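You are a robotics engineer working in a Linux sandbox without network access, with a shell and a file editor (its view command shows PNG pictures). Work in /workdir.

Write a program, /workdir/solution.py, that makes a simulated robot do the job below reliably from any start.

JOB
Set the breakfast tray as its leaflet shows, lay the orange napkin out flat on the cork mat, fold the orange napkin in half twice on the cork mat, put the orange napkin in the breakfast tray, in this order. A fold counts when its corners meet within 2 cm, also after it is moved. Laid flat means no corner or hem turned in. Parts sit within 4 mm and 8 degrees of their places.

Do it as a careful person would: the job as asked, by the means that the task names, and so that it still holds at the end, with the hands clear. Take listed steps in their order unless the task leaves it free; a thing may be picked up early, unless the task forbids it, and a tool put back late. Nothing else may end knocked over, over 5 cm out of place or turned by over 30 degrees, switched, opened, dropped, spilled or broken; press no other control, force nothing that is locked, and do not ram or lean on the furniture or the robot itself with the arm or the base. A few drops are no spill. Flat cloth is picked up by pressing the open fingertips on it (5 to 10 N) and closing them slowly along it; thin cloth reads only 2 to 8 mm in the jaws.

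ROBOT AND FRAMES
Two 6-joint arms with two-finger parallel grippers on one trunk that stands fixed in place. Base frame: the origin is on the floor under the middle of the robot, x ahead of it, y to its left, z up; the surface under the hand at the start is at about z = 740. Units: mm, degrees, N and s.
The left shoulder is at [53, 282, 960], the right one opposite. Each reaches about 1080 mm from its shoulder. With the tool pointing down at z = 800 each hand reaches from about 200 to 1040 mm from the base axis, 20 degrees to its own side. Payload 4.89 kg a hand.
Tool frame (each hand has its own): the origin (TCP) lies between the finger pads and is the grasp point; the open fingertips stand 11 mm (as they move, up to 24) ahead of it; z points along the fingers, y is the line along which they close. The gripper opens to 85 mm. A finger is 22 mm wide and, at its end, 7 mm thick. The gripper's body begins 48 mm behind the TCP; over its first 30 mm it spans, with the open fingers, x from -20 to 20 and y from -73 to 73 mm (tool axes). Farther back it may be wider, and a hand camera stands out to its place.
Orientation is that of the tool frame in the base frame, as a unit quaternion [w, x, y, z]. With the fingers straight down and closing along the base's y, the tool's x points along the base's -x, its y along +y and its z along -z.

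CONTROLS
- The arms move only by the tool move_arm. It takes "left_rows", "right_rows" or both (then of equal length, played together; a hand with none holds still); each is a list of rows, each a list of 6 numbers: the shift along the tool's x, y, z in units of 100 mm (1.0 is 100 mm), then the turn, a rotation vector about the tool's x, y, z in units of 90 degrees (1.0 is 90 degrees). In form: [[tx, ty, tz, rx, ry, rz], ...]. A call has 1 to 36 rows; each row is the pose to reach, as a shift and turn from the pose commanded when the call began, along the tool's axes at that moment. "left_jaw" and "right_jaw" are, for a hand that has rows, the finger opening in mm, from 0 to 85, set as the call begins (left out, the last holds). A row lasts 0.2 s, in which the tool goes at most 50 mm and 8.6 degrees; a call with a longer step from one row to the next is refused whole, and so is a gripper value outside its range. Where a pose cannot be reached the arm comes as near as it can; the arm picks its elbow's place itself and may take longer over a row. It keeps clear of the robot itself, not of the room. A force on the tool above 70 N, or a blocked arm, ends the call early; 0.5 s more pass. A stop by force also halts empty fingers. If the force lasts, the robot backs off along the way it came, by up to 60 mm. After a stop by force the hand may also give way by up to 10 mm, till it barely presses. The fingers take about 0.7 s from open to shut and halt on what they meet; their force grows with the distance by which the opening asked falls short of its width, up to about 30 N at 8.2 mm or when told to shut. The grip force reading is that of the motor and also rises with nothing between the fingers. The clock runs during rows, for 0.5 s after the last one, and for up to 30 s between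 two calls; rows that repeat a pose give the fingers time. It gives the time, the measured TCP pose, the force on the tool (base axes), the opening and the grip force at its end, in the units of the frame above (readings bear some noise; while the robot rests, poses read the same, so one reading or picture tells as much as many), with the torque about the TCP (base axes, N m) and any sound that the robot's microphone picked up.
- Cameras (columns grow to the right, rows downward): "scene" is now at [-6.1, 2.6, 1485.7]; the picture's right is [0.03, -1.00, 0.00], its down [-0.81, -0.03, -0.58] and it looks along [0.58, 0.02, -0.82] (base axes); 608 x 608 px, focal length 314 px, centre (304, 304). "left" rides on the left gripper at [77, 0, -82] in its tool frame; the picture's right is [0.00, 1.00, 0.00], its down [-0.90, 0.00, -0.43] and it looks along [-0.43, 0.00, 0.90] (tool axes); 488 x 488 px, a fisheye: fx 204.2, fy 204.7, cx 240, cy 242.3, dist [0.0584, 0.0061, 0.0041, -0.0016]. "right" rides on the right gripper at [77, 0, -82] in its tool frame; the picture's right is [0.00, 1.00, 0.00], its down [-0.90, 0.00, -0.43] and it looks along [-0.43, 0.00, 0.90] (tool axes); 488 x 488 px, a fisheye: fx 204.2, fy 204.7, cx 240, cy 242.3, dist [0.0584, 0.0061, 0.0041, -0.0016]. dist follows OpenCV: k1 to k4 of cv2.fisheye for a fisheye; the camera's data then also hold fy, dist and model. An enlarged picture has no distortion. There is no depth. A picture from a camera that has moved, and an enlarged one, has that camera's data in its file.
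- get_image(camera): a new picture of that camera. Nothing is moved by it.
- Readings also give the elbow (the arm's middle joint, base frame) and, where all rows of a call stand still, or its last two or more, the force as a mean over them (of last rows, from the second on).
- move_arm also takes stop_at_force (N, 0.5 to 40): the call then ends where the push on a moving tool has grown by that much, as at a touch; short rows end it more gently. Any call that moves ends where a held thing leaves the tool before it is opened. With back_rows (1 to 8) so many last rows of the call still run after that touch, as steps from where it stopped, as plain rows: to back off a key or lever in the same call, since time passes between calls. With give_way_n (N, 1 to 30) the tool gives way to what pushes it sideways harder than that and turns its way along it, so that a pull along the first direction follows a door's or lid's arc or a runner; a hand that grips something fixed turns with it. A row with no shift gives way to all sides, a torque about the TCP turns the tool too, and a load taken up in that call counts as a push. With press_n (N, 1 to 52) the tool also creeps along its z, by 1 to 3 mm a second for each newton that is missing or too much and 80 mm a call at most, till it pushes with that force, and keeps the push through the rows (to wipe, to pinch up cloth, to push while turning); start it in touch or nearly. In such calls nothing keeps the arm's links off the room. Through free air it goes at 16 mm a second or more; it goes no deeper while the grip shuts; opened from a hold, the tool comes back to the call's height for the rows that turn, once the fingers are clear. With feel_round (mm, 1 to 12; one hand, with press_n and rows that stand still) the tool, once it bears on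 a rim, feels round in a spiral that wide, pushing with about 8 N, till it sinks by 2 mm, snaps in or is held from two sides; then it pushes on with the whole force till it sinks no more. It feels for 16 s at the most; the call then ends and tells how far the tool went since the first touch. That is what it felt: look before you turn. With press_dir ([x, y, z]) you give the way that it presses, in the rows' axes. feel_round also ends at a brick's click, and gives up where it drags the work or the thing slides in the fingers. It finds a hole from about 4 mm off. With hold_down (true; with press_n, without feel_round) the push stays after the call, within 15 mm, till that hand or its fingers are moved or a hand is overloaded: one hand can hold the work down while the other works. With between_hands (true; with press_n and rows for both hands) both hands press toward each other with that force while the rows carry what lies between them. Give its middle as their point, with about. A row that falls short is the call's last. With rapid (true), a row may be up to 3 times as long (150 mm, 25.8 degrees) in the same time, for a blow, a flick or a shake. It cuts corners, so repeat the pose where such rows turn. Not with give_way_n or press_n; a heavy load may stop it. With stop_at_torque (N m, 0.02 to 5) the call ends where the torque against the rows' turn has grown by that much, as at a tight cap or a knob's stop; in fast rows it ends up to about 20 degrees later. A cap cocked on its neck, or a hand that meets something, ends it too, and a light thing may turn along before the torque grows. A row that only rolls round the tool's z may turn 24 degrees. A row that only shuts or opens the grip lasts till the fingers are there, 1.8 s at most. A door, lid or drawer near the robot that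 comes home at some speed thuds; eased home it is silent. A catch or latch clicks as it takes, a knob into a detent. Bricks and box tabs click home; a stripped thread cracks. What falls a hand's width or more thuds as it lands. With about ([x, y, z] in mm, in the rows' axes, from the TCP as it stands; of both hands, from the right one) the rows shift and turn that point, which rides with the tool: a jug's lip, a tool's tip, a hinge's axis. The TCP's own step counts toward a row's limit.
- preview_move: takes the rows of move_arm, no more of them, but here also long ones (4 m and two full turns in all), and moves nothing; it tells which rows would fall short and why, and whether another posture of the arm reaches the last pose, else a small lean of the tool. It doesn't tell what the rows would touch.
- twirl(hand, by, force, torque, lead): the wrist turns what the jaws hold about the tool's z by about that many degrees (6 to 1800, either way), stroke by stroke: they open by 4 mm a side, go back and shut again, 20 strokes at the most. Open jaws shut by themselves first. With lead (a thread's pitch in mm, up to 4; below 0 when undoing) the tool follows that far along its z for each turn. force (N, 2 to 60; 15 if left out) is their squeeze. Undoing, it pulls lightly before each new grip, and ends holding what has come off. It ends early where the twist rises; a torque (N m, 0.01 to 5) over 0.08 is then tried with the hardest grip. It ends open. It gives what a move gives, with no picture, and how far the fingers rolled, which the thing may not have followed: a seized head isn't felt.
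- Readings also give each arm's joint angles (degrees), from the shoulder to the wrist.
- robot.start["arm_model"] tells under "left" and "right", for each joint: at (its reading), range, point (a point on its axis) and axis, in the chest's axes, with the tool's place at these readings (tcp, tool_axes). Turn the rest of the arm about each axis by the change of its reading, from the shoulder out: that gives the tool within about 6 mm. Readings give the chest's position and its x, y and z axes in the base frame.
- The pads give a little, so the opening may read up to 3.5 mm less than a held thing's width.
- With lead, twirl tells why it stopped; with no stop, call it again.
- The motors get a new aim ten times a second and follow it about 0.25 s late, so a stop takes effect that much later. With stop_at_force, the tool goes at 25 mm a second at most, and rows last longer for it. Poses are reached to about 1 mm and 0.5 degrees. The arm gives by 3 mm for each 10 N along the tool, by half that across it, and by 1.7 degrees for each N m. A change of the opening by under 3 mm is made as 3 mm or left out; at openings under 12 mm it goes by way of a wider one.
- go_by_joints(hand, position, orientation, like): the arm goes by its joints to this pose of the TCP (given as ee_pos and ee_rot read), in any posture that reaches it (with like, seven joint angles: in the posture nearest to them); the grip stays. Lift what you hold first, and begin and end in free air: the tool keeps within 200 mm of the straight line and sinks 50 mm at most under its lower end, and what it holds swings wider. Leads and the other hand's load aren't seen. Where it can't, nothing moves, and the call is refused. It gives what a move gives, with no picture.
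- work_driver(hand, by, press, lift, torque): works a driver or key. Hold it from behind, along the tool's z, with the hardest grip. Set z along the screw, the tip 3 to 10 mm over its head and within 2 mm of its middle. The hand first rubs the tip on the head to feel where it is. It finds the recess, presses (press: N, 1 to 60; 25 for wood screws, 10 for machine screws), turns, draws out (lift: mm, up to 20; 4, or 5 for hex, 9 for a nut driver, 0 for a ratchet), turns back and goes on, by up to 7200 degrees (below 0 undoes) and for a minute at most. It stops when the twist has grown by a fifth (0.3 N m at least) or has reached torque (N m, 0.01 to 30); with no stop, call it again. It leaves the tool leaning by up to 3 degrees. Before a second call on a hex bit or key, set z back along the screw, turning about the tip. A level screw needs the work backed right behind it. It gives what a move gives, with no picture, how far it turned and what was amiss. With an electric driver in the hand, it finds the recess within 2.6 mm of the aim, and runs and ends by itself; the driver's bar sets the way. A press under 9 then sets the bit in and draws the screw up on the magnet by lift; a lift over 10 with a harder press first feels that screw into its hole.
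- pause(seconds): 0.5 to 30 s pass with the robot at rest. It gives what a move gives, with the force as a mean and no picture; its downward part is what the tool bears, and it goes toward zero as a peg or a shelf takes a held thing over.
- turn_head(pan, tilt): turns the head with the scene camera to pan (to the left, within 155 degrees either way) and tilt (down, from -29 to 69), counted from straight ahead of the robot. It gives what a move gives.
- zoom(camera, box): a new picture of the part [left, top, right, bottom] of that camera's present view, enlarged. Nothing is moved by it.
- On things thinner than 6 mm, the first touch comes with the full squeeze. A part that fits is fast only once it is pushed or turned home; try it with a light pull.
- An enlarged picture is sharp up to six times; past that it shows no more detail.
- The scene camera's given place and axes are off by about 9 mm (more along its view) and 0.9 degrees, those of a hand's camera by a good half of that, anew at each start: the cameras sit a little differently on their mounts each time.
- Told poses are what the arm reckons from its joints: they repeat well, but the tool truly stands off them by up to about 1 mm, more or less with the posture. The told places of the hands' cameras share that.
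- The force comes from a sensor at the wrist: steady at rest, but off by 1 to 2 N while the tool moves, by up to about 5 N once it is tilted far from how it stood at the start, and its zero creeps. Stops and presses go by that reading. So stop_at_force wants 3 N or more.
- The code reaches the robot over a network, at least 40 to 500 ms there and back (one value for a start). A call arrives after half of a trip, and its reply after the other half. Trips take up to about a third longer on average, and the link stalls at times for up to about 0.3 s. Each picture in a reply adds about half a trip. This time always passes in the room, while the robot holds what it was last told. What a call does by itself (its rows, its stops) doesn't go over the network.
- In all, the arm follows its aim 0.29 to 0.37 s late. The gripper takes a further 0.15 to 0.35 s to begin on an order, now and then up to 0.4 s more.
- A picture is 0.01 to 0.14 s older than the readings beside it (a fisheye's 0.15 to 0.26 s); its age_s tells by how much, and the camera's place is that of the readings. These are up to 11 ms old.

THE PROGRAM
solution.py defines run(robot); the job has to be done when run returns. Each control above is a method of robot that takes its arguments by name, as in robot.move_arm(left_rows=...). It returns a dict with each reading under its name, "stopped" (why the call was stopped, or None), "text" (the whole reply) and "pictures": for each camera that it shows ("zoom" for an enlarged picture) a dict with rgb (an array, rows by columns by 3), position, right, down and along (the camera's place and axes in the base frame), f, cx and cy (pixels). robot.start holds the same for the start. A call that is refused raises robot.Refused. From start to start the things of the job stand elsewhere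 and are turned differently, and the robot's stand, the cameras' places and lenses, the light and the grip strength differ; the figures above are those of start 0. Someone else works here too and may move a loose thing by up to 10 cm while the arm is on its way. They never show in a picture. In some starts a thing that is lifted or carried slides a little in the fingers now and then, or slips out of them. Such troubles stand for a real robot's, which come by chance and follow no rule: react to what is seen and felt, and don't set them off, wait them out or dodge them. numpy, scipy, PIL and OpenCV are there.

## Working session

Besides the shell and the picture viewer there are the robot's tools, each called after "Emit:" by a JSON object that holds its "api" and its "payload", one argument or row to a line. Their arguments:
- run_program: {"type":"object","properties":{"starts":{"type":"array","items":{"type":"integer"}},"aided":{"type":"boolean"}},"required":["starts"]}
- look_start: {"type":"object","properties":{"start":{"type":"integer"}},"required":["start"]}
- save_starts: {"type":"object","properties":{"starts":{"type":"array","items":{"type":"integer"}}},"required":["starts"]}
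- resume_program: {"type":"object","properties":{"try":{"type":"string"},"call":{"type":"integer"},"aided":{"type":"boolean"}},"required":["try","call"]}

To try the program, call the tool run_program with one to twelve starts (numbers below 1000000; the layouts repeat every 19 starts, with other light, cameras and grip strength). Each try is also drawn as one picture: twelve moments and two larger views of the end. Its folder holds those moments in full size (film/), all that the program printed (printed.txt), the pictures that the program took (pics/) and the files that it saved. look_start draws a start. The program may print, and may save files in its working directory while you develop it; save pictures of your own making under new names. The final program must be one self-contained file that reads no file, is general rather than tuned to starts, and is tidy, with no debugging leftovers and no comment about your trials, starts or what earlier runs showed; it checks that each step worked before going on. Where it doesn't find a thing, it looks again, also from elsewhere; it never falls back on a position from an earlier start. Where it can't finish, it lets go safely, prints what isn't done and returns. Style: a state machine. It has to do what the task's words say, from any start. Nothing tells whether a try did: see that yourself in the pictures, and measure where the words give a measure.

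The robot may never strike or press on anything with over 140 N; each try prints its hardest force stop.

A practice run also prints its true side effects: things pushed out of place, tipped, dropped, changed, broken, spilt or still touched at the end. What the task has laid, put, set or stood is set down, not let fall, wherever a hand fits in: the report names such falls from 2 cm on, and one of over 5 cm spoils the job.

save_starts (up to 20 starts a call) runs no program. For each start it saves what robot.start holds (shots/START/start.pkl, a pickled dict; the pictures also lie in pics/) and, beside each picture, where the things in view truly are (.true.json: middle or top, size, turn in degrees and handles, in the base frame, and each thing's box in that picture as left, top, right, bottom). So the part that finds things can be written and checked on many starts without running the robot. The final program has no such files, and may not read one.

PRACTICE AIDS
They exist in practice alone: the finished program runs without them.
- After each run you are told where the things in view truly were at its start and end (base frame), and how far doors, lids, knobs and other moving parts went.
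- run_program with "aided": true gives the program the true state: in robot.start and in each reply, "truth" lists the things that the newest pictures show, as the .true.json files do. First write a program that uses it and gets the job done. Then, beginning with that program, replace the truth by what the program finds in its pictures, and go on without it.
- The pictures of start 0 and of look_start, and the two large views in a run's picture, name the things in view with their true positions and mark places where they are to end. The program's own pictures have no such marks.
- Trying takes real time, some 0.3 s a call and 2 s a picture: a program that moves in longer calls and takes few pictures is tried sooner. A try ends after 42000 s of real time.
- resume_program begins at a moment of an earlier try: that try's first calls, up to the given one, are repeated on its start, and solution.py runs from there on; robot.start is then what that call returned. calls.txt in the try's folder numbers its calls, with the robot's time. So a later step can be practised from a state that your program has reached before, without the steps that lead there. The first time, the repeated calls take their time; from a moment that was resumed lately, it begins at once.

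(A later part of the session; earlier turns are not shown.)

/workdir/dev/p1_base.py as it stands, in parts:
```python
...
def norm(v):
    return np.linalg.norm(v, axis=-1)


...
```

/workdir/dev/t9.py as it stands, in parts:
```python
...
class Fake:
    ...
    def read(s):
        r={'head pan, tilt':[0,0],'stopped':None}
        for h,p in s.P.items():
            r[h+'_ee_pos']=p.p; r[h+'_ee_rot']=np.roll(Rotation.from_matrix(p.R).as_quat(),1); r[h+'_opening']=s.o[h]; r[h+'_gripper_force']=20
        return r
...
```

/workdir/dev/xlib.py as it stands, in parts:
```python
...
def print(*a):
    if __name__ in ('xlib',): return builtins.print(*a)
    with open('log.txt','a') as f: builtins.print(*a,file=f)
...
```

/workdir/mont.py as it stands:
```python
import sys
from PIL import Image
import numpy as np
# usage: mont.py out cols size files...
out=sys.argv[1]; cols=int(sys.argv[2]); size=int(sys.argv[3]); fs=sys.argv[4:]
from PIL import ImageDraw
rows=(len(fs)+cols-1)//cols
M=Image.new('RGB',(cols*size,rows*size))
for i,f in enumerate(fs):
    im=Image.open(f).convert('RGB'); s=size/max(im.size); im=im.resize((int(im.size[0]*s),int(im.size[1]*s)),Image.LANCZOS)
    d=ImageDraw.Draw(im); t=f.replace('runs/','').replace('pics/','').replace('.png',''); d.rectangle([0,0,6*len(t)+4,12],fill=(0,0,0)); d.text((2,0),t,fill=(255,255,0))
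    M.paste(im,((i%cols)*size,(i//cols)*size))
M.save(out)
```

Emit:
{"api": "run_program", "payload": {
  "starts": [57,58,59,60,61,62,66,67,68,71,72,74],
  "aided": true
}}

```text
start 57: the program ran to its end; ended at 922 s after 375 calls; force stops 0; side effects: none; picture: runs/047_start57/film.png
truly, at the start (base frame, mm): egg cup middle [620.0, -327.0, 763.0], turned -99.0 degrees; boiled egg middle [646.0, -480.0, 767.0], turned 27.0 degrees; salt pot middle [620.0, -168.0, 768.0], turned 9.0 degrees; pepper pot middle [616.0, -104.0, 768.0], turned 99.0 degrees; little jam jar middle [578.0, -243.0, 762.0], turned 9.0 degrees; orange napkin middle [728.0, 420.0, 760.0], its own corners [[690.0, 433.0, 743.0], [741.0, 335.0, 743.0], [768.0, 535.0, 752.0], [696.0, 510.0, 740.0]], 22% lying open; cork mat top [763.0, 125.0, 743.0], turned -90.0 degrees; breakfast tray top [788.0, -220.0, 746.0], turned -90.0 degrees; egg ring middle [606.0, -402.0, 746.0], turned -90.0 degrees; breakfast tray middle [788.0, -260.0, 752.0], turned -90.0 degrees
truly, at the end (base frame, mm): egg cup middle [868.0, -380.0, 769.0], turned -99.0 degrees; boiled egg middle [868.0, -380.0, 797.0], turned 26.0 degrees; salt pot middle [757.0, -380.0, 774.0], turned 8.0 degrees; pepper pot middle [703.0, -380.0, 774.0], turned 99.0 degrees; little jam jar middle [810.0, -380.0, 768.0], turned 10.0 degrees; orange napkin middle [792.0, -208.0, 750.0], its own corners [[735.0, -130.0, 747.0], [734.0, -131.0, 747.0], [722.0, -143.0, 748.0], [739.0, -126.0, 747.0]], 26% lying open; cork mat top [763.0, 125.0, 743.0], turned -90.0 degrees; breakfast tray top [788.0, -220.0, 746.0], turned -90.0 degrees; rack post middle [643.0, 870.0, 872.0], turned -90.0 degrees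; egg ring middle [606.0, -402.0, 746.0], turned -90.0 degrees
steps 1

start 58: the program ran to its end; ended at 771 s after 336 calls; force stops 0; side effects: none; picture: runs/047_start58/film.png
truly, at the start (base frame, mm): egg cup middle [499.0, -271.0, 763.0], turned -81.0 degrees; boiled egg middle [518.0, -383.0, 771.0], turned -94.0 degrees; salt pot middle [513.0, -181.0, 768.0], turned -163.0 degrees; pepper pot middle [530.0, -61.0, 768.0], turned -5.0 degrees; little jam jar middle [514.0, -456.0, 762.0], turned 66.0 degrees; orange napkin middle [657.0, 455.0, 758.0], its own corners [[615.0, 467.0, 745.0], [640.0, 379.0, 741.0], [657.0, 536.0, 756.0], [643.0, 545.0, 741.0]], 20% lying open; cork mat top [663.0, 175.0, 743.0], turned -90.0 degrees; breakfast tray top [688.0, -170.0, 746.0], turned -90.0 degrees; breakfast tray middle [688.0, -210.0, 752.0], turned -90.0 degrees; egg ring middle [518.0, -383.0, 746.0], turned -94.0 degrees; breakfast tray leaflet middle [981.0, -173.0, 873.0], turned -92.0 degrees
truly, at the end (base frame, mm): egg cup middle [766.0, -330.0, 769.0], turned -81.0 degrees; boiled egg middle [766.0, -330.0, 798.0], turned -95.0 degrees; salt pot middle [654.0, -329.0, 774.0], turned -164.0 degrees; pepper pot middle [601.0, -329.0, 774.0], turned -6.0 degrees; little jam jar middle [709.0, -328.0, 768.0], turned 66.0 degrees; orange napkin middle [564.0, 141.0, 744.0], its own corners [[421.0, 204.0, 722.0], [708.0, 209.0, 744.0], [709.0, 210.0, 746.0], [418.0, 210.0, 731.0]], 49% lying open; cork mat top [663.0, 175.0, 743.0], turned -90.0 degrees; breakfast tray top [686.0, -170.0, 746.0], turned -90.0 degrees; egg ring middle [518.0, -383.0, 746.0], turned -94.0 degrees; rack post middle [543.0, 920.0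, 872.0], turned -90.0 degrees; brownie middle [588.0, -762.0, 762.0], turned -87.0 degrees; rack post middle [613.0, 920.0, 872.0], turned -90.0 degrees
steps 1

start 59: the program ran to its end; ended at 620 s after 295 calls; force stops 0; side effects: none; picture: runs/047_start59/film.png
truly, at the start (base frame, mm): egg cup middle [447.0, -326.0, 763.0], turned 118.0 degrees; boiled egg middle [447.0, -642.0, 767.0], turned 97.0 degrees; salt pot middle [469.0, -488.0, 768.0], turned 155.0 degrees; pepper pot middle [407.0, -242.0, 768.0], turned 135.0 degrees; little jam jar middle [456.0, -409.0, 762.0], turned 104.0 degrees; orange napkin middle [592.0, 258.0, 761.0], its own corners [[566.0, 282.0, 741.0], [604.0, 178.0, 743.0], [542.0, 284.0, 741.0], [581.0, 364.0, 741.0]], 19% lying open; cork mat top [613.0, -25.0, 743.0], turned -90.0 degrees; breakfast tray top [638.0, -370.0, 746.0], turned -90.0 degrees; breakfast tray middle [638.0, -410.0, 752.0], turned -90.0 degrees; egg ring middle [456.0, -552.0, 746.0], turned -90.0 degrees
truly, at the end (base frame, mm): egg cup middle [719.0, -529.0, 769.0], turned 118.0 degrees; boiled egg middle [720.0, -529.0, 797.0], turned 95.0 degrees; salt pot middle [607.0, -529.0, 774.0], turned 155.0 degrees; pepper pot middle [554.0, -528.0, 774.0], turned 134.0 degrees; little jam jar middle [660.0, -529.0, 768.0], turned 101.0 degrees; orange napkin middle [648.0, -356.0, 750.0], its own corners [[591.0, -279.0, 752.0], [600.0, -272.0, 748.0], [594.0, -268.0, 747.0], [595.0, -283.0, 757.0]], 26% lying open; cork mat top [613.0, -25.0, 743.0], turned -90.0 degrees; breakfast tray top [638.0, -370.0, 746.0], turned -90.0 degrees; rack post middle [493.0, 720.0, 872.0], turned -90.0 degrees; rack post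 middle [563.0, 720.0, 872.0], turned -90.0 degrees; rack post middle [633.0, 720.0, 872.0], turned -90.0 degrees; egg ring middle [456.0, -552.0, 746.0], turned -90.0 degrees; rack post middle [703.0, 720.0, 872.0], turned -90.0 degrees
steps 4

start 60: the program ran to its end; ended at 817 s after 359 calls; force stops 0; side effects: none; picture: runs/047_start60/film.png
truly, at the start (base frame, mm): egg cup middle [571.0, -322.0, 763.0], turned 68.0 degrees; boiled egg middle [648.0, -474.0, 771.0], turned -109.0 degrees; salt pot middle [564.0, -122.0, 768.0], turned -96.0 degrees; pepper pot middle [552.0, -204.0, 768.0], turned -65.0 degrees; little jam jar middle [555.0, -532.0, 762.0], turned -89.0 degrees; orange napkin middle [789.0, 430.0, 760.0], its own corners [[772.0, 451.0, 741.0], [757.0, 347.0, 742.0], [908.0, 485.0, 741.0], [836.0, 514.0, 741.0]], 26% lying open; cork mat top [713.0, 125.0, 743.0], turned -90.0 degrees; breakfast tray top [738.0, -220.0, 746.0], turned -90.0 degrees; breakfast tray middle [738.0, -260.0, 752.0], turned -90.0 degrees; egg ring middle [648.0, -474.0, 746.0], turned -109.0 degrees; breakfast tray leaflet middle [1031.0, -211.0, 873.0], turned -92.0 degrees
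truly, at the end (base frame, mm): egg cup middle [814.0, -380.0, 769.0], turned 69.0 degrees; boiled egg middle [814.0, -380.0, 797.0], turned -108.0 degrees; salt pot middle [702.0, -379.0, 774.0], turned -100.0 degrees; pepper pot middle [650.0, -378.0, 774.0], turned -65.0 degrees; little jam jar middle [757.0, -379.0, 768.0], turned -84.0 degrees; orange napkin middle [672.0, 320.0, 751.0], its own corners [[703.0, 283.0, 744.0], [640.0, 171.0, 761.0], [643.0, 202.0, 746.0], [712.0, 406.0, 745.0]], 37% lying open; cork mat top [713.0, 125.0, 743.0], turned -90.0 degrees; breakfast tray top [735.0, -220.0, 746.0], turned -91.0 degrees; rack post middle [593.0, 870.0, 872.0], turned -90.0 degrees; egg ring middle [648.0, -474.0, 746.0], turned -109.0 degrees; rack post middle [663.0, 870.0, 872.0], turned -90.0 degrees
steps 1

start 61: the program ran to its end; ended at 894 s after 448 calls; force stops 0; side effects: none; picture: runs/047_start61/film.png
truly, at the start (base frame, mm): egg cup middle [506.0, -329.0, 763.0], turned -80.0 degrees; boiled egg middle [517.0, -405.0, 771.0], turned -71.0 degrees; salt pot middle [478.0, -104.0, 768.0], turned 72.0 degrees; pepper pot middle [605.0, -482.0, 768.0], turned 123.0 degrees; little jam jar middle [509.0, -222.0, 762.0], turned -91.0 degrees; orange napkin middle [658.0, 467.0, 762.0], its own corners [[655.0, 504.0, 741.0], [620.0, 389.0, 741.0], [645.0, 458.0, 795.0], [721.0, 575.0, 741.0]], 23% lying open; cork mat top [663.0, 125.0, 743.0], turned -90.0 degrees; breakfast tray top [688.0, -220.0, 746.0], turned -90.0 degrees; egg ring middle [517.0, -405.0, 746.0], turned -71.0 degrees; breakfast tray middle [688.0, -260.0, 752.0], turned -90.0 degrees
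truly, at the end (base frame, mm): egg cup middle [768.0, -380.0, 769.0], turned -119.0 degrees; boiled egg middle [768.0, -380.0, 797.0], turned -71.0 degrees; salt pot middle [657.0, -379.0, 774.0], turned 76.0 degrees; pepper pot middle [603.0, -380.0, 774.0], turned 123.0 degrees; little jam jar middle [710.0, -380.0, 768.0], turned -91.0 degrees; orange napkin middle [563.0, 89.0, 745.0], its own corners [[416.0, 158.0, 746.0], [419.0, 151.0, 742.0], [709.0, 156.0, 745.0], [708.0, 154.0, 746.0]], 51% lying open; cork mat top [663.0, 125.0, 743.0], turned -90.0 degrees; breakfast tray top [687.0, -220.0, 746.0], turned -90.0 degrees; rack post middle [543.0, 870.0, 872.0], turned -90.0 degrees; rack post middle [613.0, 870.0, 872.0], turned -90.0 degrees; egg ring middle [517.0, -406.0, 746.0], turned -71.0 degrees; rack post middle [683.0, 870.0, 872.0], turned -90.0 degrees
steps 1

start 62: the program ran to its end; ended at 725 s after 301 calls; force stops 0; side effects: none; picture: runs/047_start62/film.png
truly, at the start (base frame, mm): egg cup middle [665.0, -596.0, 763.0], turned -92.0 degrees; boiled egg middle [548.0, -504.0, 771.0], turned -95.0 degrees; salt pot middle [573.0, -223.0, 768.0], turned 11.0 degrees; pepper pot middle [561.0, -444.0, 768.0], turned 94.0 degrees; little jam jar middle [560.0, -346.0, 762.0], turned -82.0 degrees; orange napkin middle [691.0, 333.0, 762.0], its own corners [[673.0, 370.0, 742.0], [653.0, 260.0, 742.0], [642.0, 349.0, 786.0], [725.0, 425.0, 741.0]], 18% lying open; cork mat top [713.0, 25.0, 743.0], turned -90.0 degrees; breakfast tray top [738.0, -320.0, 746.0], turned -90.0 degrees; breakfast tray middle [738.0, -360.0, 752.0], turned -90.0 degrees; egg ring middle [548.0, -504.0, 746.0], turned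 -95.0 degrees; breakfast tray leaflet middle [1000.0, -386.0, 873.0], turned -82.0 degrees
truly, at the end (base frame, mm): egg cup middle [818.0, -479.0, 769.0], turned -92.0 degrees; boiled egg middle [818.0, -480.0, 797.0], turned -125.0 degrees; salt pot middle [706.0, -479.0, 774.0], turned 11.0 degrees; pepper pot middle [653.0, -480.0, 774.0], turned 94.0 degrees; little jam jar middle [760.0, -480.0, 768.0], turned -81.0 degrees; orange napkin middle [788.0, -25.0, 751.0], its own corners [[752.0, -130.0, 746.0], [752.0, -28.0, 744.0], [792.0, 165.0, 744.0], [648.0, -78.0, 744.0]], 46% lying open; cork mat top [713.0, 25.0, 743.0], turned -90.0 degrees; breakfast tray top [738.0, -320.0, 746.0], turned -90.0 degrees; rack post middle [593.0, 770.0, 872.0], turned -90.0 degrees; rack post middle [663.0, 770.0, 872.0], turned -90.0 degrees; egg ring middle [548.0, -504.0, 746.0], turned -95.0 degrees; rack post middle [733.0, 770.0, 872.0], turned -90.0 degrees
steps 1

start 66: the program ran to its end; ended at 842 s after 339 calls; force stops 0; side effects: none; picture: runs/047_start66/film.png
truly, at the start (base frame, mm): egg cup middle [645.0, -373.0, 763.0], turned -8.0 degrees; boiled egg middle [673.0, -515.0, 767.0], turned -106.0 degrees; salt pot middle [653.0, -188.0, 768.0], turned 72.0 degrees; pepper pot middle [759.0, -527.0, 768.0], turned 44.0 degrees; little jam jar middle [667.0, -300.0, 762.0], turned 73.0 degrees; orange napkin middle [785.0, 366.0, 763.0], its own corners [[781.0, 395.0, 741.0], [769.0, 280.0, 742.0], [754.0, 336.0, 786.0], [818.0, 465.0, 741.0]], 19% lying open; cork mat top [813.0, 75.0, 743.0], turned -90.0 degrees; breakfast tray top [838.0, -270.0, 746.0], turned -90.0 degrees; egg ring middle [656.0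, -452.0, 746.0], turned -90.0 degrees; breakfast tray middle [838.0, -310.0, 752.0], turned -90.0 degrees
truly, at the end (base frame, mm): egg cup middle [914.0, -431.0, 769.0], turned -16.0 degrees; boiled egg middle [916.0, -430.0, 797.0], turned -106.0 degrees; salt pot middle [803.0, -429.0, 774.0], turned 71.0 degrees; pepper pot middle [750.0, -429.0, 774.0], turned 44.0 degrees; little jam jar middle [857.0, -430.0, 768.0], turned 72.0 degrees; orange napkin middle [847.0, -261.0, 750.0], its own corners [[793.0, -177.0, 747.0], [791.0, -181.0, 751.0], [797.0, -176.0, 762.0], [803.0, -192.0, 751.0]], 25% lying open; cork mat top [813.0, 75.0, 743.0], turned -90.0 degrees; breakfast tray top [835.0, -270.0, 746.0], turned -91.0 degrees; rack post middle [693.0, 820.0, 872.0], turned -90.0 degrees
steps 4

start 67: the program ran to its end; ended at 852 s after 396 calls; force stops 0; side effects: none; picture: runs/047_start67/film.png
truly, at the start (base frame, mm): egg cup middle [304.0, -320.0, 763.0], turned -86.0 degrees; boiled egg middle [357.0, -513.0, 767.0], turned -100.0 degrees; salt pot middle [276.0, -90.0, 768.0], turned -67.0 degrees; pepper pot middle [273.0, -212.0, 768.0], turned 132.0 degrees; little jam jar middle [332.0, -235.0, 762.0], turned -95.0 degrees; orange napkin middle [419.0, 458.0, 762.0], its own corners [[398.0, 476.0, 741.0], [432.0, 374.0, 743.0], [368.0, 499.0, 754.0], [419.0, 560.0, 741.0]], 17% lying open; cork mat top [463.0, 125.0, 743.0], turned -90.0 degrees; breakfast tray top [488.0, -220.0, 746.0], turned -90.0 degrees; breakfast tray middle [488.0, -260.0, 752.0], turned -90.0 degrees; breakfast tray leaflet middle [796.0, -89.0, 873.0], turned -82.0 degrees; egg ring middle [306.0, -402.0, 746.0], turned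 -90.0 degrees
truly, at the end (base frame, mm): egg cup middle [569.0, -379.0, 769.0], turned -83.0 degrees; boiled egg middle [569.0, -379.0, 797.0], turned -104.0 degrees; salt pot middle [457.0, -380.0, 774.0], turned -66.0 degrees; pepper pot middle [404.0, -380.0, 774.0], turned 102.0 degrees; little jam jar middle [511.0, -380.0, 768.0], turned -100.0 degrees; orange napkin middle [495.0, -214.0, 750.0], its own corners [[449.0, -131.0, 747.0], [449.0, -127.0, 754.0], [445.0, -123.0, 757.0], [449.0, -141.0, 754.0]], 26% lying open; cork mat top [463.0, 125.0, 743.0], turned -90.0 degrees; breakfast tray top [488.0, -220.0, 746.0], turned -90.0 degrees; rack post middle [483.0, 870.0, 872.0], turned -90.0 degrees; rack post middle [413.0, 870.0, 872.0], turned -90.0 degrees; rack post middle [553.0, 870.0, 872.0], turned -90.0 degrees; rack post middle [343.0, 870.0, 872.0], turned -90.0 degrees; lemon square middle [488.0, -812.0, 762.0], turned -92.0 degrees; brownie middle [388.0, -812.0, 762.0], turned -87.0 degrees; egg ring middle [306.0, -402.0, 746.0], turned -90.0 degrees
steps 4

start 68: the program ran to its end; ended at 792 s after 329 calls; force stops 0; side effects: none; picture: runs/047_start68/film.png
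truly, at the start (base frame, mm): egg cup middle [749.0, -420.0, 763.0], turned -77.0 degrees; boiled egg middle [675.0, -278.0, 767.0], turned -47.0 degrees; salt pot middle [633.0, -57.0, 768.0], turned -101.0 degrees; pepper pot middle [627.0, -119.0, 768.0], turned -100.0 degrees; little jam jar middle [645.0, -186.0, 762.0], turned -13.0 degrees; orange napkin middle [843.0, 474.0, 759.0], its own corners [[812.0, 479.0, 743.0], [851.0, 384.0, 742.0], [792.0, 528.0, 764.0], [805.0, 546.0, 741.0]], 20% lying open; cork mat top [813.0, 175.0, 743.0], turned -90.0 degrees; breakfast tray top [838.0, -170.0, 746.0], turned -90.0 degrees; egg ring middle [656.0, -352.0, 746.0], turned -90.0 degrees
truly, at the end (base frame, mm): egg cup middle [915.0, -329.0, 769.0], turned -77.0 degrees; boiled egg middle [916.0, -330.0, 797.0], turned -47.0 degrees; salt pot middle [803.0, -330.0, 774.0], turned -131.0 degrees; pepper pot middle [750.0, -328.0, 774.0], turned -99.0 degrees; little jam jar middle [857.0, -329.0, 768.0], turned -3.0 degrees; orange napkin middle [784.0, 343.0, 751.0], its own corners [[758.0, 334.0, 755.0], [804.0, 420.0, 765.0], [814.0, 241.0, 753.0], [695.0, 222.0, 745.0]], 37% lying open; cork mat top [813.0, 175.0, 743.0], turned -90.0 degrees; breakfast tray top [836.0, -170.0, 746.0], turned -91.0 degrees
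steps 1

start 71: the program ran to its end; ended at 700 s after 311 calls; force stops 0; side effects: none; picture: runs/047_start71/film.png
truly, at the start (base frame, mm): egg cup middle [248.0, -669.0, 763.0], turned -108.0 degrees; boiled egg middle [295.0, -572.0, 767.0], turned 139.0 degrees; salt pot middle [380.0, -494.0, 768.0], turned -135.0 degrees; pepper pot middle [352.0, -542.0, 768.0], turned -121.0 degrees; little jam jar middle [320.0, -634.0, 762.0], turned -144.0 degrees; orange napkin middle [854.0, -250.0, 763.0], its own corners [[865.0, -211.0, 741.0], [785.0, -297.0, 743.0], [850.0, -216.0, 767.0], [958.0, -195.0, 741.0]], 20% lying open; cork mat top [663.0, -486.0, 743.0], turned -135.0 degrees; breakfast tray top [437.0, -748.0, 746.0], turned -135.0 degrees
truly, at the end (base frame, mm): egg cup middle [381.0, -918.0, 769.0], turned -109.0 degrees; boiled egg middle [381.0, -918.0, 797.0], turned 119.0 degrees; salt pot middle [302.0, -839.0, 774.0], turned -104.0 degrees; pepper pot middle [265.0, -801.0, 774.0], turned -122.0 degrees; little jam jar middle [340.0, -877.0, 768.0], turned -144.0 degrees; orange napkin middle [646.0, -513.0, 752.0], its own corners [[596.0, -574.0, 764.0], [594.0, -589.0, 764.0], [649.0, -376.0, 751.0], [696.0, -385.0, 751.0]], 34% lying open; cork mat top [663.0, -486.0, 743.0], turned -135.0 degrees; breakfast tray top [437.0, -748.0, 746.0], turned -135.0 degrees; egg ring middle [180.0, -748.0, 746.0], turned -135.0 degrees; breakfast tray middle [408.0, -776.0, 752.0], turned -135.0 degrees
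steps 1

start 72: the program ran to its end; ended at 851 s after 386 calls; force stops 0; side effects: none; picture: runs/047_start72/film.png
truly, at the start (base frame, mm): egg cup middle [500.0, -469.0, 763.0], turned -94.0 degrees; boiled egg middle [535.0, -650.0, 767.0], turned -106.0 degrees; salt pot middle [523.0, -261.0, 768.0], turned -31.0 degrees; pepper pot middle [501.0, -324.0, 768.0], turned 58.0 degrees; little jam jar middle [512.0, -405.0, 762.0], turned -91.0 degrees; orange napkin middle [691.0, 272.0, 760.0], its own corners [[650.0, 294.0, 742.0], [703.0, 197.0, 743.0], [687.0, 369.0, 761.0], [646.0, 351.0, 741.0]], 19% lying open; cork mat top [663.0, -25.0, 743.0], turned -90.0 degrees; breakfast tray top [688.0, -370.0, 746.0], turned -90.0 degrees; breakfast tray middle [688.0, -410.0, 752.0], turned -90.0 degrees; egg ring middle [506.0, -552.0, 746.0], turned -90.0 degrees
truly, at the end (base frame, mm): egg cup middle [768.0, -529.0, 769.0], turned -134.0 degrees; boiled egg middle [768.0, -530.0, 797.0], turned -105.0 degrees; salt pot middle [656.0, -529.0, 774.0], turned -32.0 degrees; pepper pot middle [603.0, -528.0, 774.0], turned 57.0 degrees; little jam jar middle [710.0, -529.0, 768.0], turned -91.0 degrees; orange napkin middle [659.0, 207.0, 754.0], its own corners [[638.0, 265.0, 742.0], [642.0, 277.0, 742.0], [691.0, 127.0, 748.0], [622.0, 136.0, 752.0]], 24% lying open; cork mat top [663.0, -25.0, 743.0], turned -90.0 degrees; breakfast tray top [687.0, -370.0, 746.0], turned -90.0 degrees; rack post middle [543.0, 720.0, 872.0], turned -90.0 degrees; rack post middle [613.0, 720.0, 872.0], turned -90.0 degrees; rack post middle [683.0, 720.0, 872.0], turned -90.0 degrees; egg ring middle [506.0, -552.0, 746.0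], turned -90.0 degrees; rack post middle [753.0, 720.0, 872.0], turned -90.0 degrees
steps 1

start 74: the program ran to its end; ended at 948 s after 479 calls; force stops 0; side effects: none; picture: runs/047_start74/film.png
truly, at the start (base frame, mm): egg cup middle [545.0, -355.0, 763.0], turned -94.0 degrees; boiled egg middle [585.0, -555.0, 767.0], turned 112.0 degrees; salt pot middle [558.0, -160.0, 768.0], turned 160.0 degrees; pepper pot middle [528.0, -221.0, 768.0], turned -87.0 degrees; little jam jar middle [541.0, -290.0, 762.0], turned -92.0 degrees; orange napkin middle [702.0, 375.0, 759.0], its own corners [[662.0, 389.0, 741.0], [683.0, 289.0, 742.0], [725.0, 470.0, 754.0], [678.0, 458.0, 741.0]], 22% lying open; cork mat top [713.0, 75.0, 743.0], turned -90.0 degrees; breakfast tray top [738.0, -270.0, 746.0], turned -90.0 degrees; breakfast tray middle [738.0, -310.0, 752.0], turned -90.0 degrees; egg ring middle [556.0, -452.0, 746.0], turned -90.0 degrees
truly, at the end (base frame, mm): egg cup middle [817.0, -429.0, 769.0], turned -100.0 degrees; boiled egg middle [817.0, -429.0, 797.0], turned 112.0 degrees; salt pot middle [705.0, -429.0, 774.0], turned 161.0 degrees; pepper pot middle [653.0, -429.0, 774.0], turned -87.0 degrees; little jam jar middle [759.0, -429.0, 768.0], turned -96.0 degrees; orange napkin middle [785.0, 67.0, 750.0], its own corners [[765.0, -107.0, 746.0], [767.0, 104.0, 769.0], [670.0, 187.0, 752.0], [783.0, 183.0, 744.0]], 34% lying open; cork mat top [713.0, 75.0, 743.0], turned -90.0 degrees; breakfast tray top [737.0, -270.0, 746.0], turned -90.0 degrees; rack post middle [593.0, 820.0, 872.0], turned -90.0 degrees; rack post middle [663.0, 820.0, 872.0], turned -90.0 degrees; egg ring middle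 [556.0, -452.0, 746.0], turned -90.0 degrees
steps 1
```

```bash
cd /workdir; ./story 047 | cut -c1-900
```

```text
047_start57   [375 921.5s r4108 (.22) s P P P S P choose find INS heap(.23) draw(.34) draw(.55) X(.55) INS(.56) draw(.36) X(.41) X(.33) X(.53) X(.42) next_edge regroup(.42) draw(.4) X(.36) X(.69) INS(.69) sides(.64) spread!S(.66) slide_back(.97) INS fold_once{8,14}(.49) check_strip{296}(.51) scoop_end(.5) fold_twice{20}(.26) check_tray serve(.25) check_served{24} INS
047_start58   [336 771.3s r3418 (.2) s P P choose pick carry seat!S check S P choose find INS heap(.21) draw(.3) draw(.35) X(.44) X(.4) X(.37) X(.39) next_edge regroup(.39) draw(.4) X(.31) X(.65) INS(.65) sides(.6) spread!S(.67) slide_back(.96) INS fold_once{2,11}(.48) check_strip{291}(.49) scoop_end!R check_strip{291} scoop_end!R check_strip{291} scoop_end!R check_strip{291} INS
047_start59   [295 620.2s r2340 (.19) s P P choose pick s P S P choose find INS heap(.2) draw(.24) draw(.31) X(.34) X(.59) INS(.6) sides(.56) spread!S(.66) slide_back(.98) INS fold_once{3,8}(.49) check_strip{294}(.51) scoop_end(.51) fold_twice{13}(.26) check_tray serve(.26) check_served{18}
047_start60   [359 817.2s r3522 (.26) s P P s s choose pick carry seat!S check choose tell_salt pick carry seat!S!S check P choose find INS heap(.26) draw(.24) draw(.29) draw(.39) X(.42) X(.34) next_edge!R!R!R!R!R!R(.34) regroup(.34) draw(.37) draw(.37) X(.5) X(.72) INS(.72) sides(.66) spread!S(.65) slide_back(.98) INS fold_once{5,9}(.5) check_strip{295}(.52) scoop_end!R check_strip{295} scoop_end!R check_strip{295} scoop_end!R check_strip{295} INS draw
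047_start61   [448 894.0s r3755 (.23) s choose pick!S!S start_over searchs P P P choose tell_salt pick carry seat!S!S check choose pick carry seat!S!S check choose find INS heap(.23) draw(.28) draw(.28) X(.32) X(.48) lay_across(.44) X(.71) INS sides(.65) spread!S(.61) slide_back(.98) INS fold_once{5,9}(.49) check_strip{296}(.52) scoop_end!R check_strip{296} scoop_end!R check_strip{296} scoop_end!R check_strip{296} INS draw(.36) X(.48) next_edge regroup(.48) draw(.41) X(.52) X(.6) INS(.6) sides(.52) spread!S(.67) slide_back(.98) INS fold_once{2,9}(.49) check_strip{293}(.51) scoop_end!R check_strip{293} scoop_end!R check_strip{293} scoop_end!R check_strip{293} INS
047_start62   [301 724.5s r3507 (.18) s P P P s choose tell_salt pick carry seat!S!S check P choose find INS heap(.18) draw(.29) draw(.33) X(.31) X(.36) X(.6) X(.47) next_edge regroup(.47) draw(.43) draw(.33) X(.31) X(.56) X
047_start66   [339 841.7s r3505 (.19) s P P P choose tell_salt pick carry seat!S check P choose find INS heap(.19) draw(.38) X(.38) X(.54) INS(.55) sides(.42) spread!S(.25) regroup draw(.37) draw(.38) X(.49) X(.78) INS(.78) sides(.7) spread!S(.66) slide_back(.98) INS slide_back(.98) INS fold_once{8,15}(.49) check_strip{294}(.51) scoop_end(.51) fold_twice{15}(.26) check_tray serve(.25) check_served{20}
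047_start67   [396 851.8s r3675 (.17) s choose pick carry seat!S!S check choose pick carry seat!S check P choose tell_salt pick carry seat!S!S check choose pick carry seat!S!S check choose find INS heap(.18) draw(.18) draw(.51) X(.39) X(.63) INS(.65) sides(.61) spread!S(.61) slide_back(.98) INS fold_once{5,6}(.49) check_strip{291}(.51) sweep_end(.48) fold_twice{23}(.27) check_tray serve(.24) check_served{22} INS heap(.23) draw(.4) X(.57) X(.68) INS sides(.63) spread!S(.66) slide_back(.97) INS fold_once{3,11}(.49) check_strip{296}(.52) sweep_end(.48) fold_twice{16}(.27) check_tray serve(.26) check_served{19}
047_start68   [329 792.1s r3598 (.2) s choose pick!S!S start_over searchs P P P S P choose find INS heap(.19) draw(.26) draw(.41) X(.56) lay_across!L(.4) lay_across(.26) X(.41) next_edge regroup draw(.43) draw(.31) draw(.32) draw(.35) draw(.37) regroup(.37) draw
047_start71   [311 699.5s r3662 (.2) s P P P choose tell_salt pick carry seat!S!S check choose pick carry seat!S!S check choose find INS heap(.17) draw(.27) draw(.31) edge!L regroup draw(.33) edge!L(.33) regroup(.33) draw(.33) edge!L(.33) regroup(.33) draw(.33) edge!L(.33) regroup(.33) draw(.34) edge!L(.34) regroup(.34) draw(.34) edge!L!L(.34) regroup(.34) draw
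047_start72   [386 850.8s r3416 (.19) s P P P S P choose find INS heap(.18) draw(.27) draw(.43) X(.62) INS(.64) sides(.58) spread!S(.61) slide_back(.91) INS sides(.86) spread!S(.62) slide_back(.93) INS(.92) sides(.88) spread!S(.63) slide_back(.94) INS fold_once{19,31}(.5) check_strip{270}(.51) INS draw(.44) X(.6) X(.71) INS(.72) sides(.66) spread!S(.63) slide_back(.98) INS fold_once{13,17}(.49) check_strip{291}(.5) scoop_end!R check_strip{291} scoop_end!R check_strip{291} scoop_end!R check_strip{291} INS draw
047_start74   [479 948.4s r3524 (.22) s choose pick start_over searchs choose pick carry seat start_over!S searchs P s P choose pick carry start_over searchs P S P choose find INS heap(.23) draw(.25) draw(.6) X(.52) INS(.54) sides(.51) spread!S(.62) slide_back(.97) INS fold_once{7,26}(.48) check_strip{292}(.5) scoop_end!R check_strip{292} scoop_end!R check_strip{292} scoop_end!R check_strip{292} INS draw(.41) X(.48) INS(.48) sides(.43) spread!S(.65) slide_back(.96) INS fold_once{7,18}(.48) check_strip{295}(.49) scoop_end!R check_strip{295} scoop_end!R check_strip{295} scoop_end!R check_strip{295} INS draw(.39) X(.47) X
```

```bash
cd /workdir; for s in 58 60 61 72 74 59 57; do ./st 047_start$s scoop_end | cut -c1-260 | grep -v "^ nap" | head -4; done; ./st 047_start71 take_edge 3 | cut -c1-200; ./st 047_start71 regroup 2 | cut -c1-200; grep -h -A1 "TEXT" runs/047_start60/log.txt | grep -i "reach" | head -3
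```

```text
STATE scoop_end
 [319 732.9s] r=15 r_jaw=58.4 l=15 l_jaw=58.4 | l [414,149,805] o58.4 g0.2 | r [463,-568,1119] o58.8 g0.1 
 [320 734.8s] l=16 | l [413,147,758] o58.4 g0.0 
 TEXT left hand out of reach,approached as far as the arm can: row 5 (row 5: the arm would meet the robot's body; short by 4.0 mm and 0.0 degrees)
STATE scoop_end
 [328 736.0s] r=17 r_jaw=51.3 l=17 l_jaw=51.3 | l [454,138,803] o51.3 g0.0 | r [448,-604,1120] o51.3 g0.0 
 [329 737.6s] l=16 | l [455,137,782] o51.3 g0.1 
 TEXT left hand out of reach,approached as far as the arm can: row 3 (row 3: the arm would meet the robot's body; short by 9.0 mm and 0.0 degrees)
STATE scoop_end
 [307 578.2s] r=15 r_jaw=51.3 l=15 l_jaw=51.3 | l [404,96,804] o51.2 g0.0 | r [465,-563,1120] o51.2 g0.0 
 [308 579.4s] l=16 | l [404,96,794] o51.2 g0.0 
 TEXT left hand out of reach,approached as far as the arm can: row 2 (row 2: the arm would meet the robot's body; short by 11.0 mm and 0.0 degrees)
STATE scoop_end
 [355 776.9s] l=15 l_jaw=51.3 r=15 r_jaw=51.3 | l [487,470,1119] o51.1 g0.1 | r [404,-13,803] o52.1 g0.0 
 [356 778.1s] r=16 | r [405,-13,787] o52.1 g0.1 
 TEXT right hand out of reach,approached as far as the arm can: row 2 (row 2: the arm would meet the robot's body; short by 5.0 mm and 0.0 degrees)
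STATE scoop_end
 [331 596.1s] r=15 r_jaw=51.3 l=15 l_jaw=51.3 | l [454,91,803] o51.9 g0.1 | r [434,-631,1120] o51.3 g0.1 
 [332 597.5s] l=16 | l [454,89,778] o51.9 g0.0 
 TEXT left hand out of reach,approached as far as the arm can: row 3 (row 3: the arm would meet the robot's body; short by 5.0 mm and 0.0 degrees)
STATE scoop_end
 [262 546.2s] l=15 l_jaw=61.6 r=15 r_jaw=61.6 | l [489,455,1119] o62.4 g0.1 | r [367,-14,805] o62.4 g0.1 
 [263 550.3s] r=16 | r [392,-14,781] o62.4 g0.1 
 [264 552.4s] r=4 r_jaw=47.7 | r [385,-14,778] o48.5 g0.2 
STATE scoop_end
 [340 839.0s] r=17 r_jaw=51.3 l=17 l_jaw=51.3 | l [506,134,802] o51.1 g0.1 | r [460,-579,1120] o52.2 g0.0 
 [341 843.1s] l=15 | l [528,132,780] o51.1 g0.0 
 [342 845.1s] l=3 l_jaw=40.8 | l [525,132,776] o41.1 g0.1 
STATE take_edge
 [194 403.6s] l=15 l_jaw=42.0 | l [690,-324,800] o42.4 g0.0 
 nap [[584,-598,779],[587,-612,755],[672,-383,746],[711,-391,761]] 0.33 779.0
 [195 404.9s] l=2 | l [682,-349,771] o42.4 g0.2 
 nap [[583,-597,779],[587,-612,755],[672,-383,746],[711,-391,761]] 0.33 779.0
 [196 406.6s] press_n=7.0 l=3 | l [681,-354,767] o42.8 g0.7 
 nap [[584,-597,778],[587,-612,755],[672,-383,746],[711,-391,761]] 0.32 778.0
 [197 409.4s] press_n=7.0 l=3 l_jaw=14.0 | l [680,-354,769] o10.4 g2.5 
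 nap [[583,-597,778],[587,-612,755],[672,-383,746],[711,-391,761]] 0.32 778.0
 [198 411.1s] l=3 l_jaw=0.0 | l [680,-354,769] o0.0 g26.4 
 nap [[584,-597,778],[587,-612,755],[672,-383,746],[711,-391,761]] 0.32 778.0
 [199 412.5s] l=4 | l [680,-355,776] o0.0 g27.3 
 TEXT stopped in row 4 (left hand): the held thing left the tool; the commanded pose is now the measured one
 nap [[584,-597,779],[587,-612,755],[672,-383,746],[711,-391,761]] 0.33 779.0
 [200 414.6s] l=2 l_jaw=52.0 | l [680,-355,776] o52.8 g0.0 
 [201 416.1s] l=3 | l [675,-348,829] o52.8 g0.0 
 [202 418.6s] l=8 l_jaw=54.0 | l [686,-318,799] o52.8 g0.0 
 nap [[584,-597,778],[587,-612,755],[672,-383,746],[711,-391,761]] 0.33 778.0
 [203 420.0s] l=2 | l [675,-343,768] o52.8 g0.0 
 nap [[583,-597,778],[587,-612,755],[672,-383,746],[711,-391,761]] 0.33 778.0
 [204 421.5s] press_n=7.0 l=3 | l [676,-348,766] o53.2 g1.4 
 nap [[583,-596,778],[587,-612,755],[672,-383,746],[711,-391,761]] 0.32 778.0
 [205 424.4s] press_n=7.0 l=3 l_jaw=18.0 | l [676,-348,768] o17.6 g0.1 
 nap [[583,-597,778],[587,-612,755],[672,-383,746],[711,-391,761]] 0.32 778.0
 [206 426.9s] l=3 l_jaw=0.0 | l [675,-347,768] o0.0 g24.3 
 nap [[583,-596,778],[587,-612,755],[672,-383,746],[711,-391,761]] 0.32 778.0
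 [207 428.6s] l=4 | l [675,-348,777] o0.0 g24.4 
 nap [[584,-597,778],[587,-612,755],[672,-383,746],[711,-391,761]] 0.33 778.0
 [208 430.6s] l=2 l_jaw=52.0 | l [675,-348,777] o52.0 g0.0 
 [209 432.2s] l=3 | l [675,-348,830] o52.0 g0.1 
STATE regroup
 [210 436.9s] l=19 l_jaw=85.0 | l [423,190,1119] o85.2 g0.0 
 nap [[584,-597,779],[587,-612,755],[672,-383,746],[711,-391,761]] 0.33 779.0
     TEXT right hand out of reach, approached as far as the arm can: row 4 (row 4: the arm would meet the other arm; short by 33.0 mm and 2.0 degrees)
     TEXT right hand out of reach, approached as far as the arm can: row 2 (row 2: the arm would meet the other arm; short by 37.0 mm and 2.0 degrees)
     TEXT right hand out of reach, approached as far as the arm can: row 2 (row 2: the arm would meet the other arm; short by 37.0 mm and 2.0 degrees)
```

```bash
cd /workdir; python3 f2.py 047 1 | cut -c1-200
```

```text
57 check_strip (45,66,0) (2,8,0) (-289,4,0) (-294,2,-14) 
57 scoop_end   (45,66,0) (2,8,0) (-281,5,16) (-291,2,12) 
57 fold_twice  (45,69,0) (3,7,0) (14,5,0) (19,3,8) max 20/19
57 check_served (-29,-256,4) (1,1,4) (5,5,4) (-12,-12,4) max 24/24
59 check_strip (48,75,0) (-3,0,2) (-294,-2,-14) (-289,-6,-18) 
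59 scoop_end   (47,75,0) (-2,0,2) (-294,-6,4) (-293,-11,2) 
59 fold_twice  (48,76,0) (5,-5,0) (3,2,8) (0,-3,12) max 13/7
59 check_served (-20,-244,4) (6,-4,4) (-3,-11,8) (1,-15,14) max 18/15
66 check_strip (48,72,0) (-7,4,6) (-294,1,-14) (-293,-12,-6) 
66 scoop_end   (48,72,0) (-7,4,6) (-294,-4,8) (-285,-13,16) 
66 fold_twice  (48,72,0) (-6,3,4) (5,0,14) (-2,-9,6) max 15/13
66 check_served (-19,-251,4) (-2,-4,8) (4,1,18) (10,-15,8) max 20/18
67 check_strip (142,70,0) (2,5,4) (-289,6,14) (-286,3,12) 
67 sweep_end   (141,70,0) (1,4,2) (-262,-19,56) (-263,-26,42) 
67 fold_twice  (141,70,0) (2,4,2) (9,4,12) (-4,-12,18) max 23/21
67 check_served (-5,-245,4) (-1,0,6) (3,1,10) (14,-15,10) max 22/21
67 check_strip (148,71,0) (-5,4,10) (-295,6,6) (-296,7,2) 
67 sweep_end   (145,71,0) (-6,4,10) (-278,-4,34) (-279,-9,28) 
67 fold_twice  (145,71,0) (-4,4,8) (2,10,14) (-3,2,14) max 17/10
67 check_served (-14,-256,4) (0,4,10) (-4,8,14) (0,-10,10) max 19/18
```

View /workdir/pics/m.png

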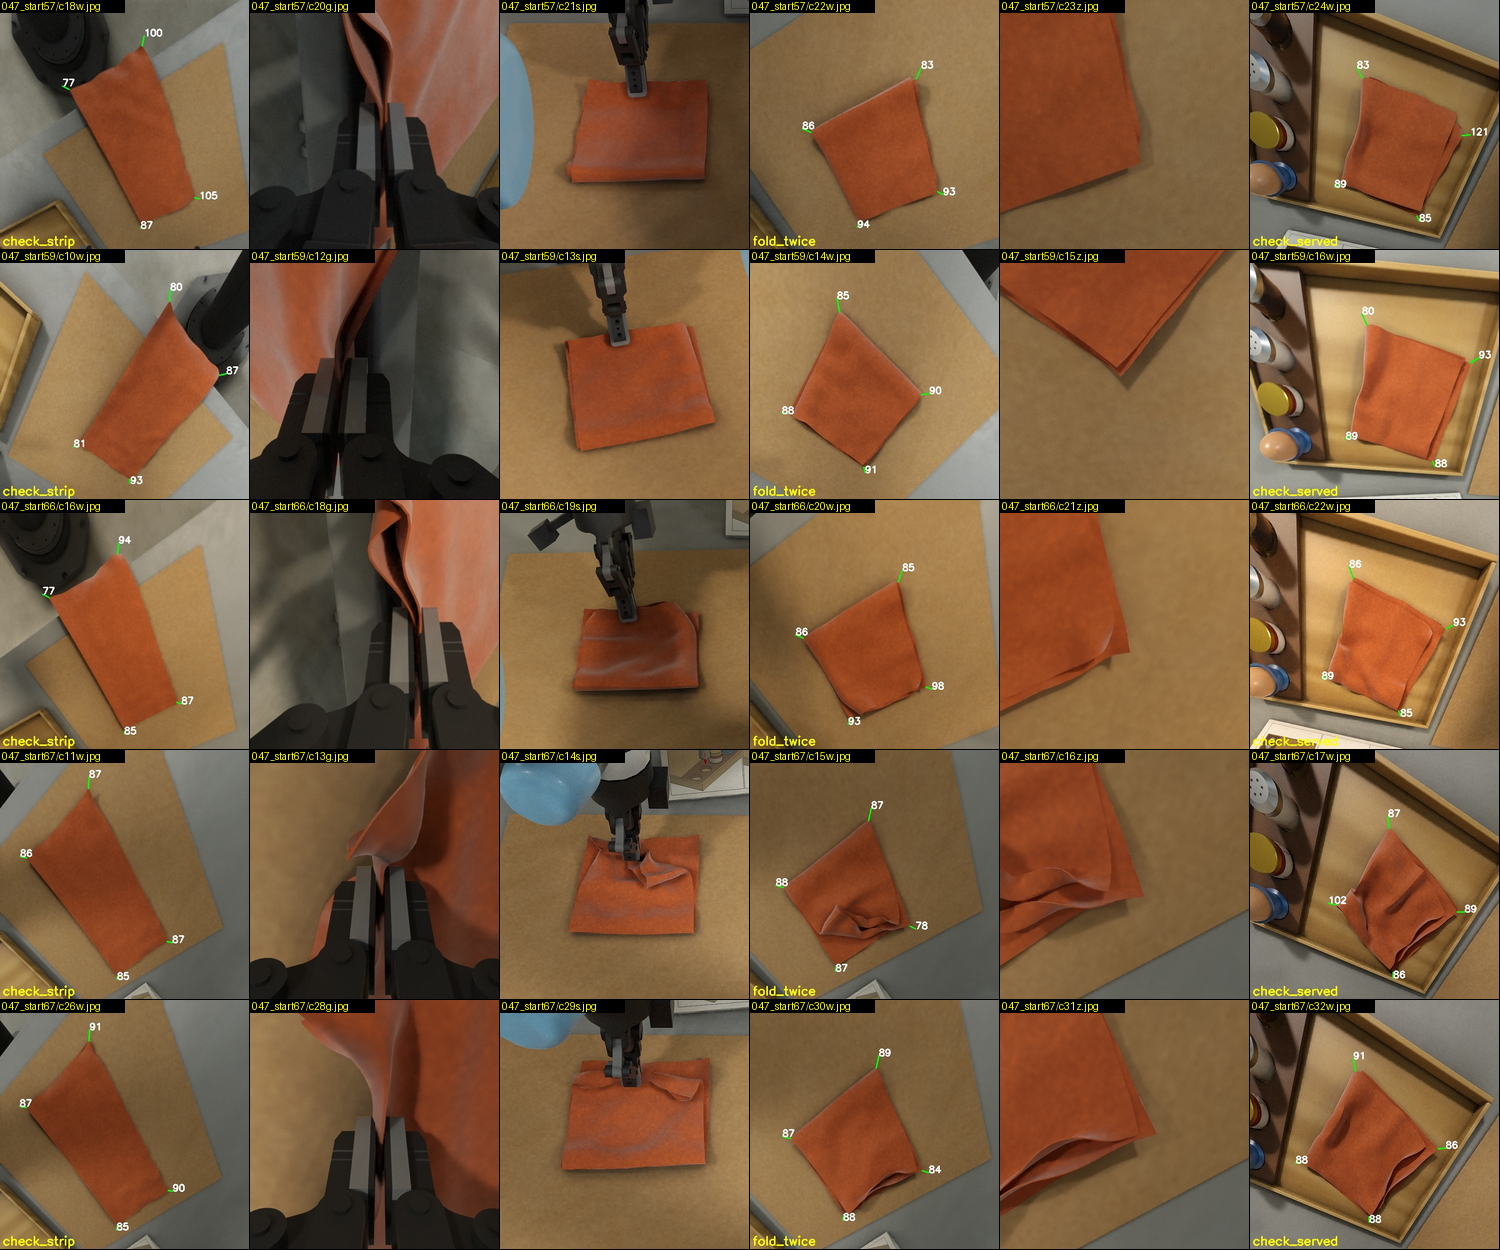

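```bash
cd /workdir; cat > sv.py <<'E'
import glob,re,sys,json,numpy as np
for d in sorted(sum([glob.glob('runs/%s_*'%r) for r in sys.argv[1:]],[])):
    L=open(d+'/log.txt').read().split('\n'); st=''; nap=None; out=[]
    for i,l in enumerate(L):
        if l.startswith('STATE'):
            if out: print(d[5:],' '.join(out)); out=[]
            st=l.split()[1]
        elif l.startswith('     nap'): nap=np.array(json.loads(l[9:l.rindex(']')+1]))
        elif 'move_arm' in l and st=='serve':
            for m in L[i+1:i+3]:
                if m.startswith('     nap'): nap=np.array(json.loads(m[9:m.rindex(']')+1]))
                if m.startswith('  ['): break
            p,o,g=re.search(r'\| r (\[.*?\]) o(-?[\d.]+) g([\d.]+)',l).groups(); p=np.array(json.loads(p))
            r=np.linalg.norm((nap-p)[:,:2],axis=1); out.append('o%s:%s'%(o,','.join('%d'%v for v in r-r[0])[2:]))
E
python3 sv.py 043 045 046 047
```

```text
043_start0 o48.1:2,8,10 o48.1:2,8,10 o48.3:3,9,11 o30.9:3,9,11 o14.7:4,10,12 o3.6:6,12,14 o3.6:8,13,13 o52.5:7,10,11 o52.7:7,11,11
045_start43 o47.9:-2,3,4 o47.9:-2,3,4 o48.8:-2,3,4 o32.5:-2,3,4 o14.8:-2,3,4 o2.0:-2,3,4 o2.0:-2,17,17 o52.0:-2,16,16 o52.0:-2,16,16
045_start48 o48.1:-6,9,0 o48.1:-6,9,-1 o48.3:-5,9,-1 o30.9:-5,10,0 o15.1:-5,10,0 o2.7:-6,8,-1 o2.1:-5,8,0 o52.5:-5,7,0 o52.5:-4,8,0
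045_start48 o48.3:-3,8,0 o48.3:-3,8,0 o48.7:-3,8,0 o32.3:-4,7,0 o14.1:-4,7,-1 o4.0:-4,7,0 o3.6:-3,8,0 o52.1:-3,7,0 o52.1:-4,7,0
046_start0 o42.0:4,0,-2 o42.0:4,0,-2 o42.4:4,0,-2 o26.9:3,0,-4 o13.7:3,0,-4 o10.7:4,1,-1 o10.7:4,1,-2 o6.3:0,-4,-8 o6.3:0,-5,-8 o51.7:0,-4,-7 o51.7:0,-5,-7
047_start57 o42.5:-6,12,8 o42.5:-6,12,8 o43.3:-6,12,8 o28.5:-6,10,8 o14.1:-5,10,8 o3.7:-5,7,8 o3.0:-4,4,10 o3.0:0,0,0 o3.0:0,-6,2 o52.2:0,-6,2 o52.2:0,-6,2
047_start59 o42.0:-1,-3,-5 o42.0:-1,-3,-5 o42.7:-1,-3,-5 o28.3:-2,-3,-6 o10.8:-2,-3,-6 o4.8:-4,-5,-6 o4.3:-3,-5,-6 o4.1:1,7,-6 o4.1:3,10,-5 o52.8:3,9,-5 o52.8:3,9,-5
047_start66 o42.0:-3,4,-5 o42.0:-3,4,-5 o42.4:-3,4,-5 o26.0:-3,4,-5 o13.2:-3,4,-5 o3.2:-2,4,-5 o2.8:-3,4,-6 o2.8:-5,-9,-16 o2.8:-3,-1,-17 o52.0:-3,0,-17 o52.0:-3,0,-17
047_start67 o42.4:3,9,-8 o42.4:3,9,-9 o42.8:3,10,-8 o28.4:3,10,-9 o13.6:3,8,-10 o5.2:4,11,-8 o2.0:4,8,-13 o2.0:0,1,-9 o2.0:1,0,-18 o51.6:0,0,-17 o51.6:0,0,-17
047_start67 o42.4:-1,6,-1 o42.4:-1,6,-1 o42.8:-1,6,-1 o28.4:-2,5,-3 o14.0:-2,6,-2 o9.2:0,7,-1 o9.2:0,8,0 o2.8:4,10,-4 o3.2:3,9,-10 o52.0:3,8,-9 o52.0:3,8,-9
```

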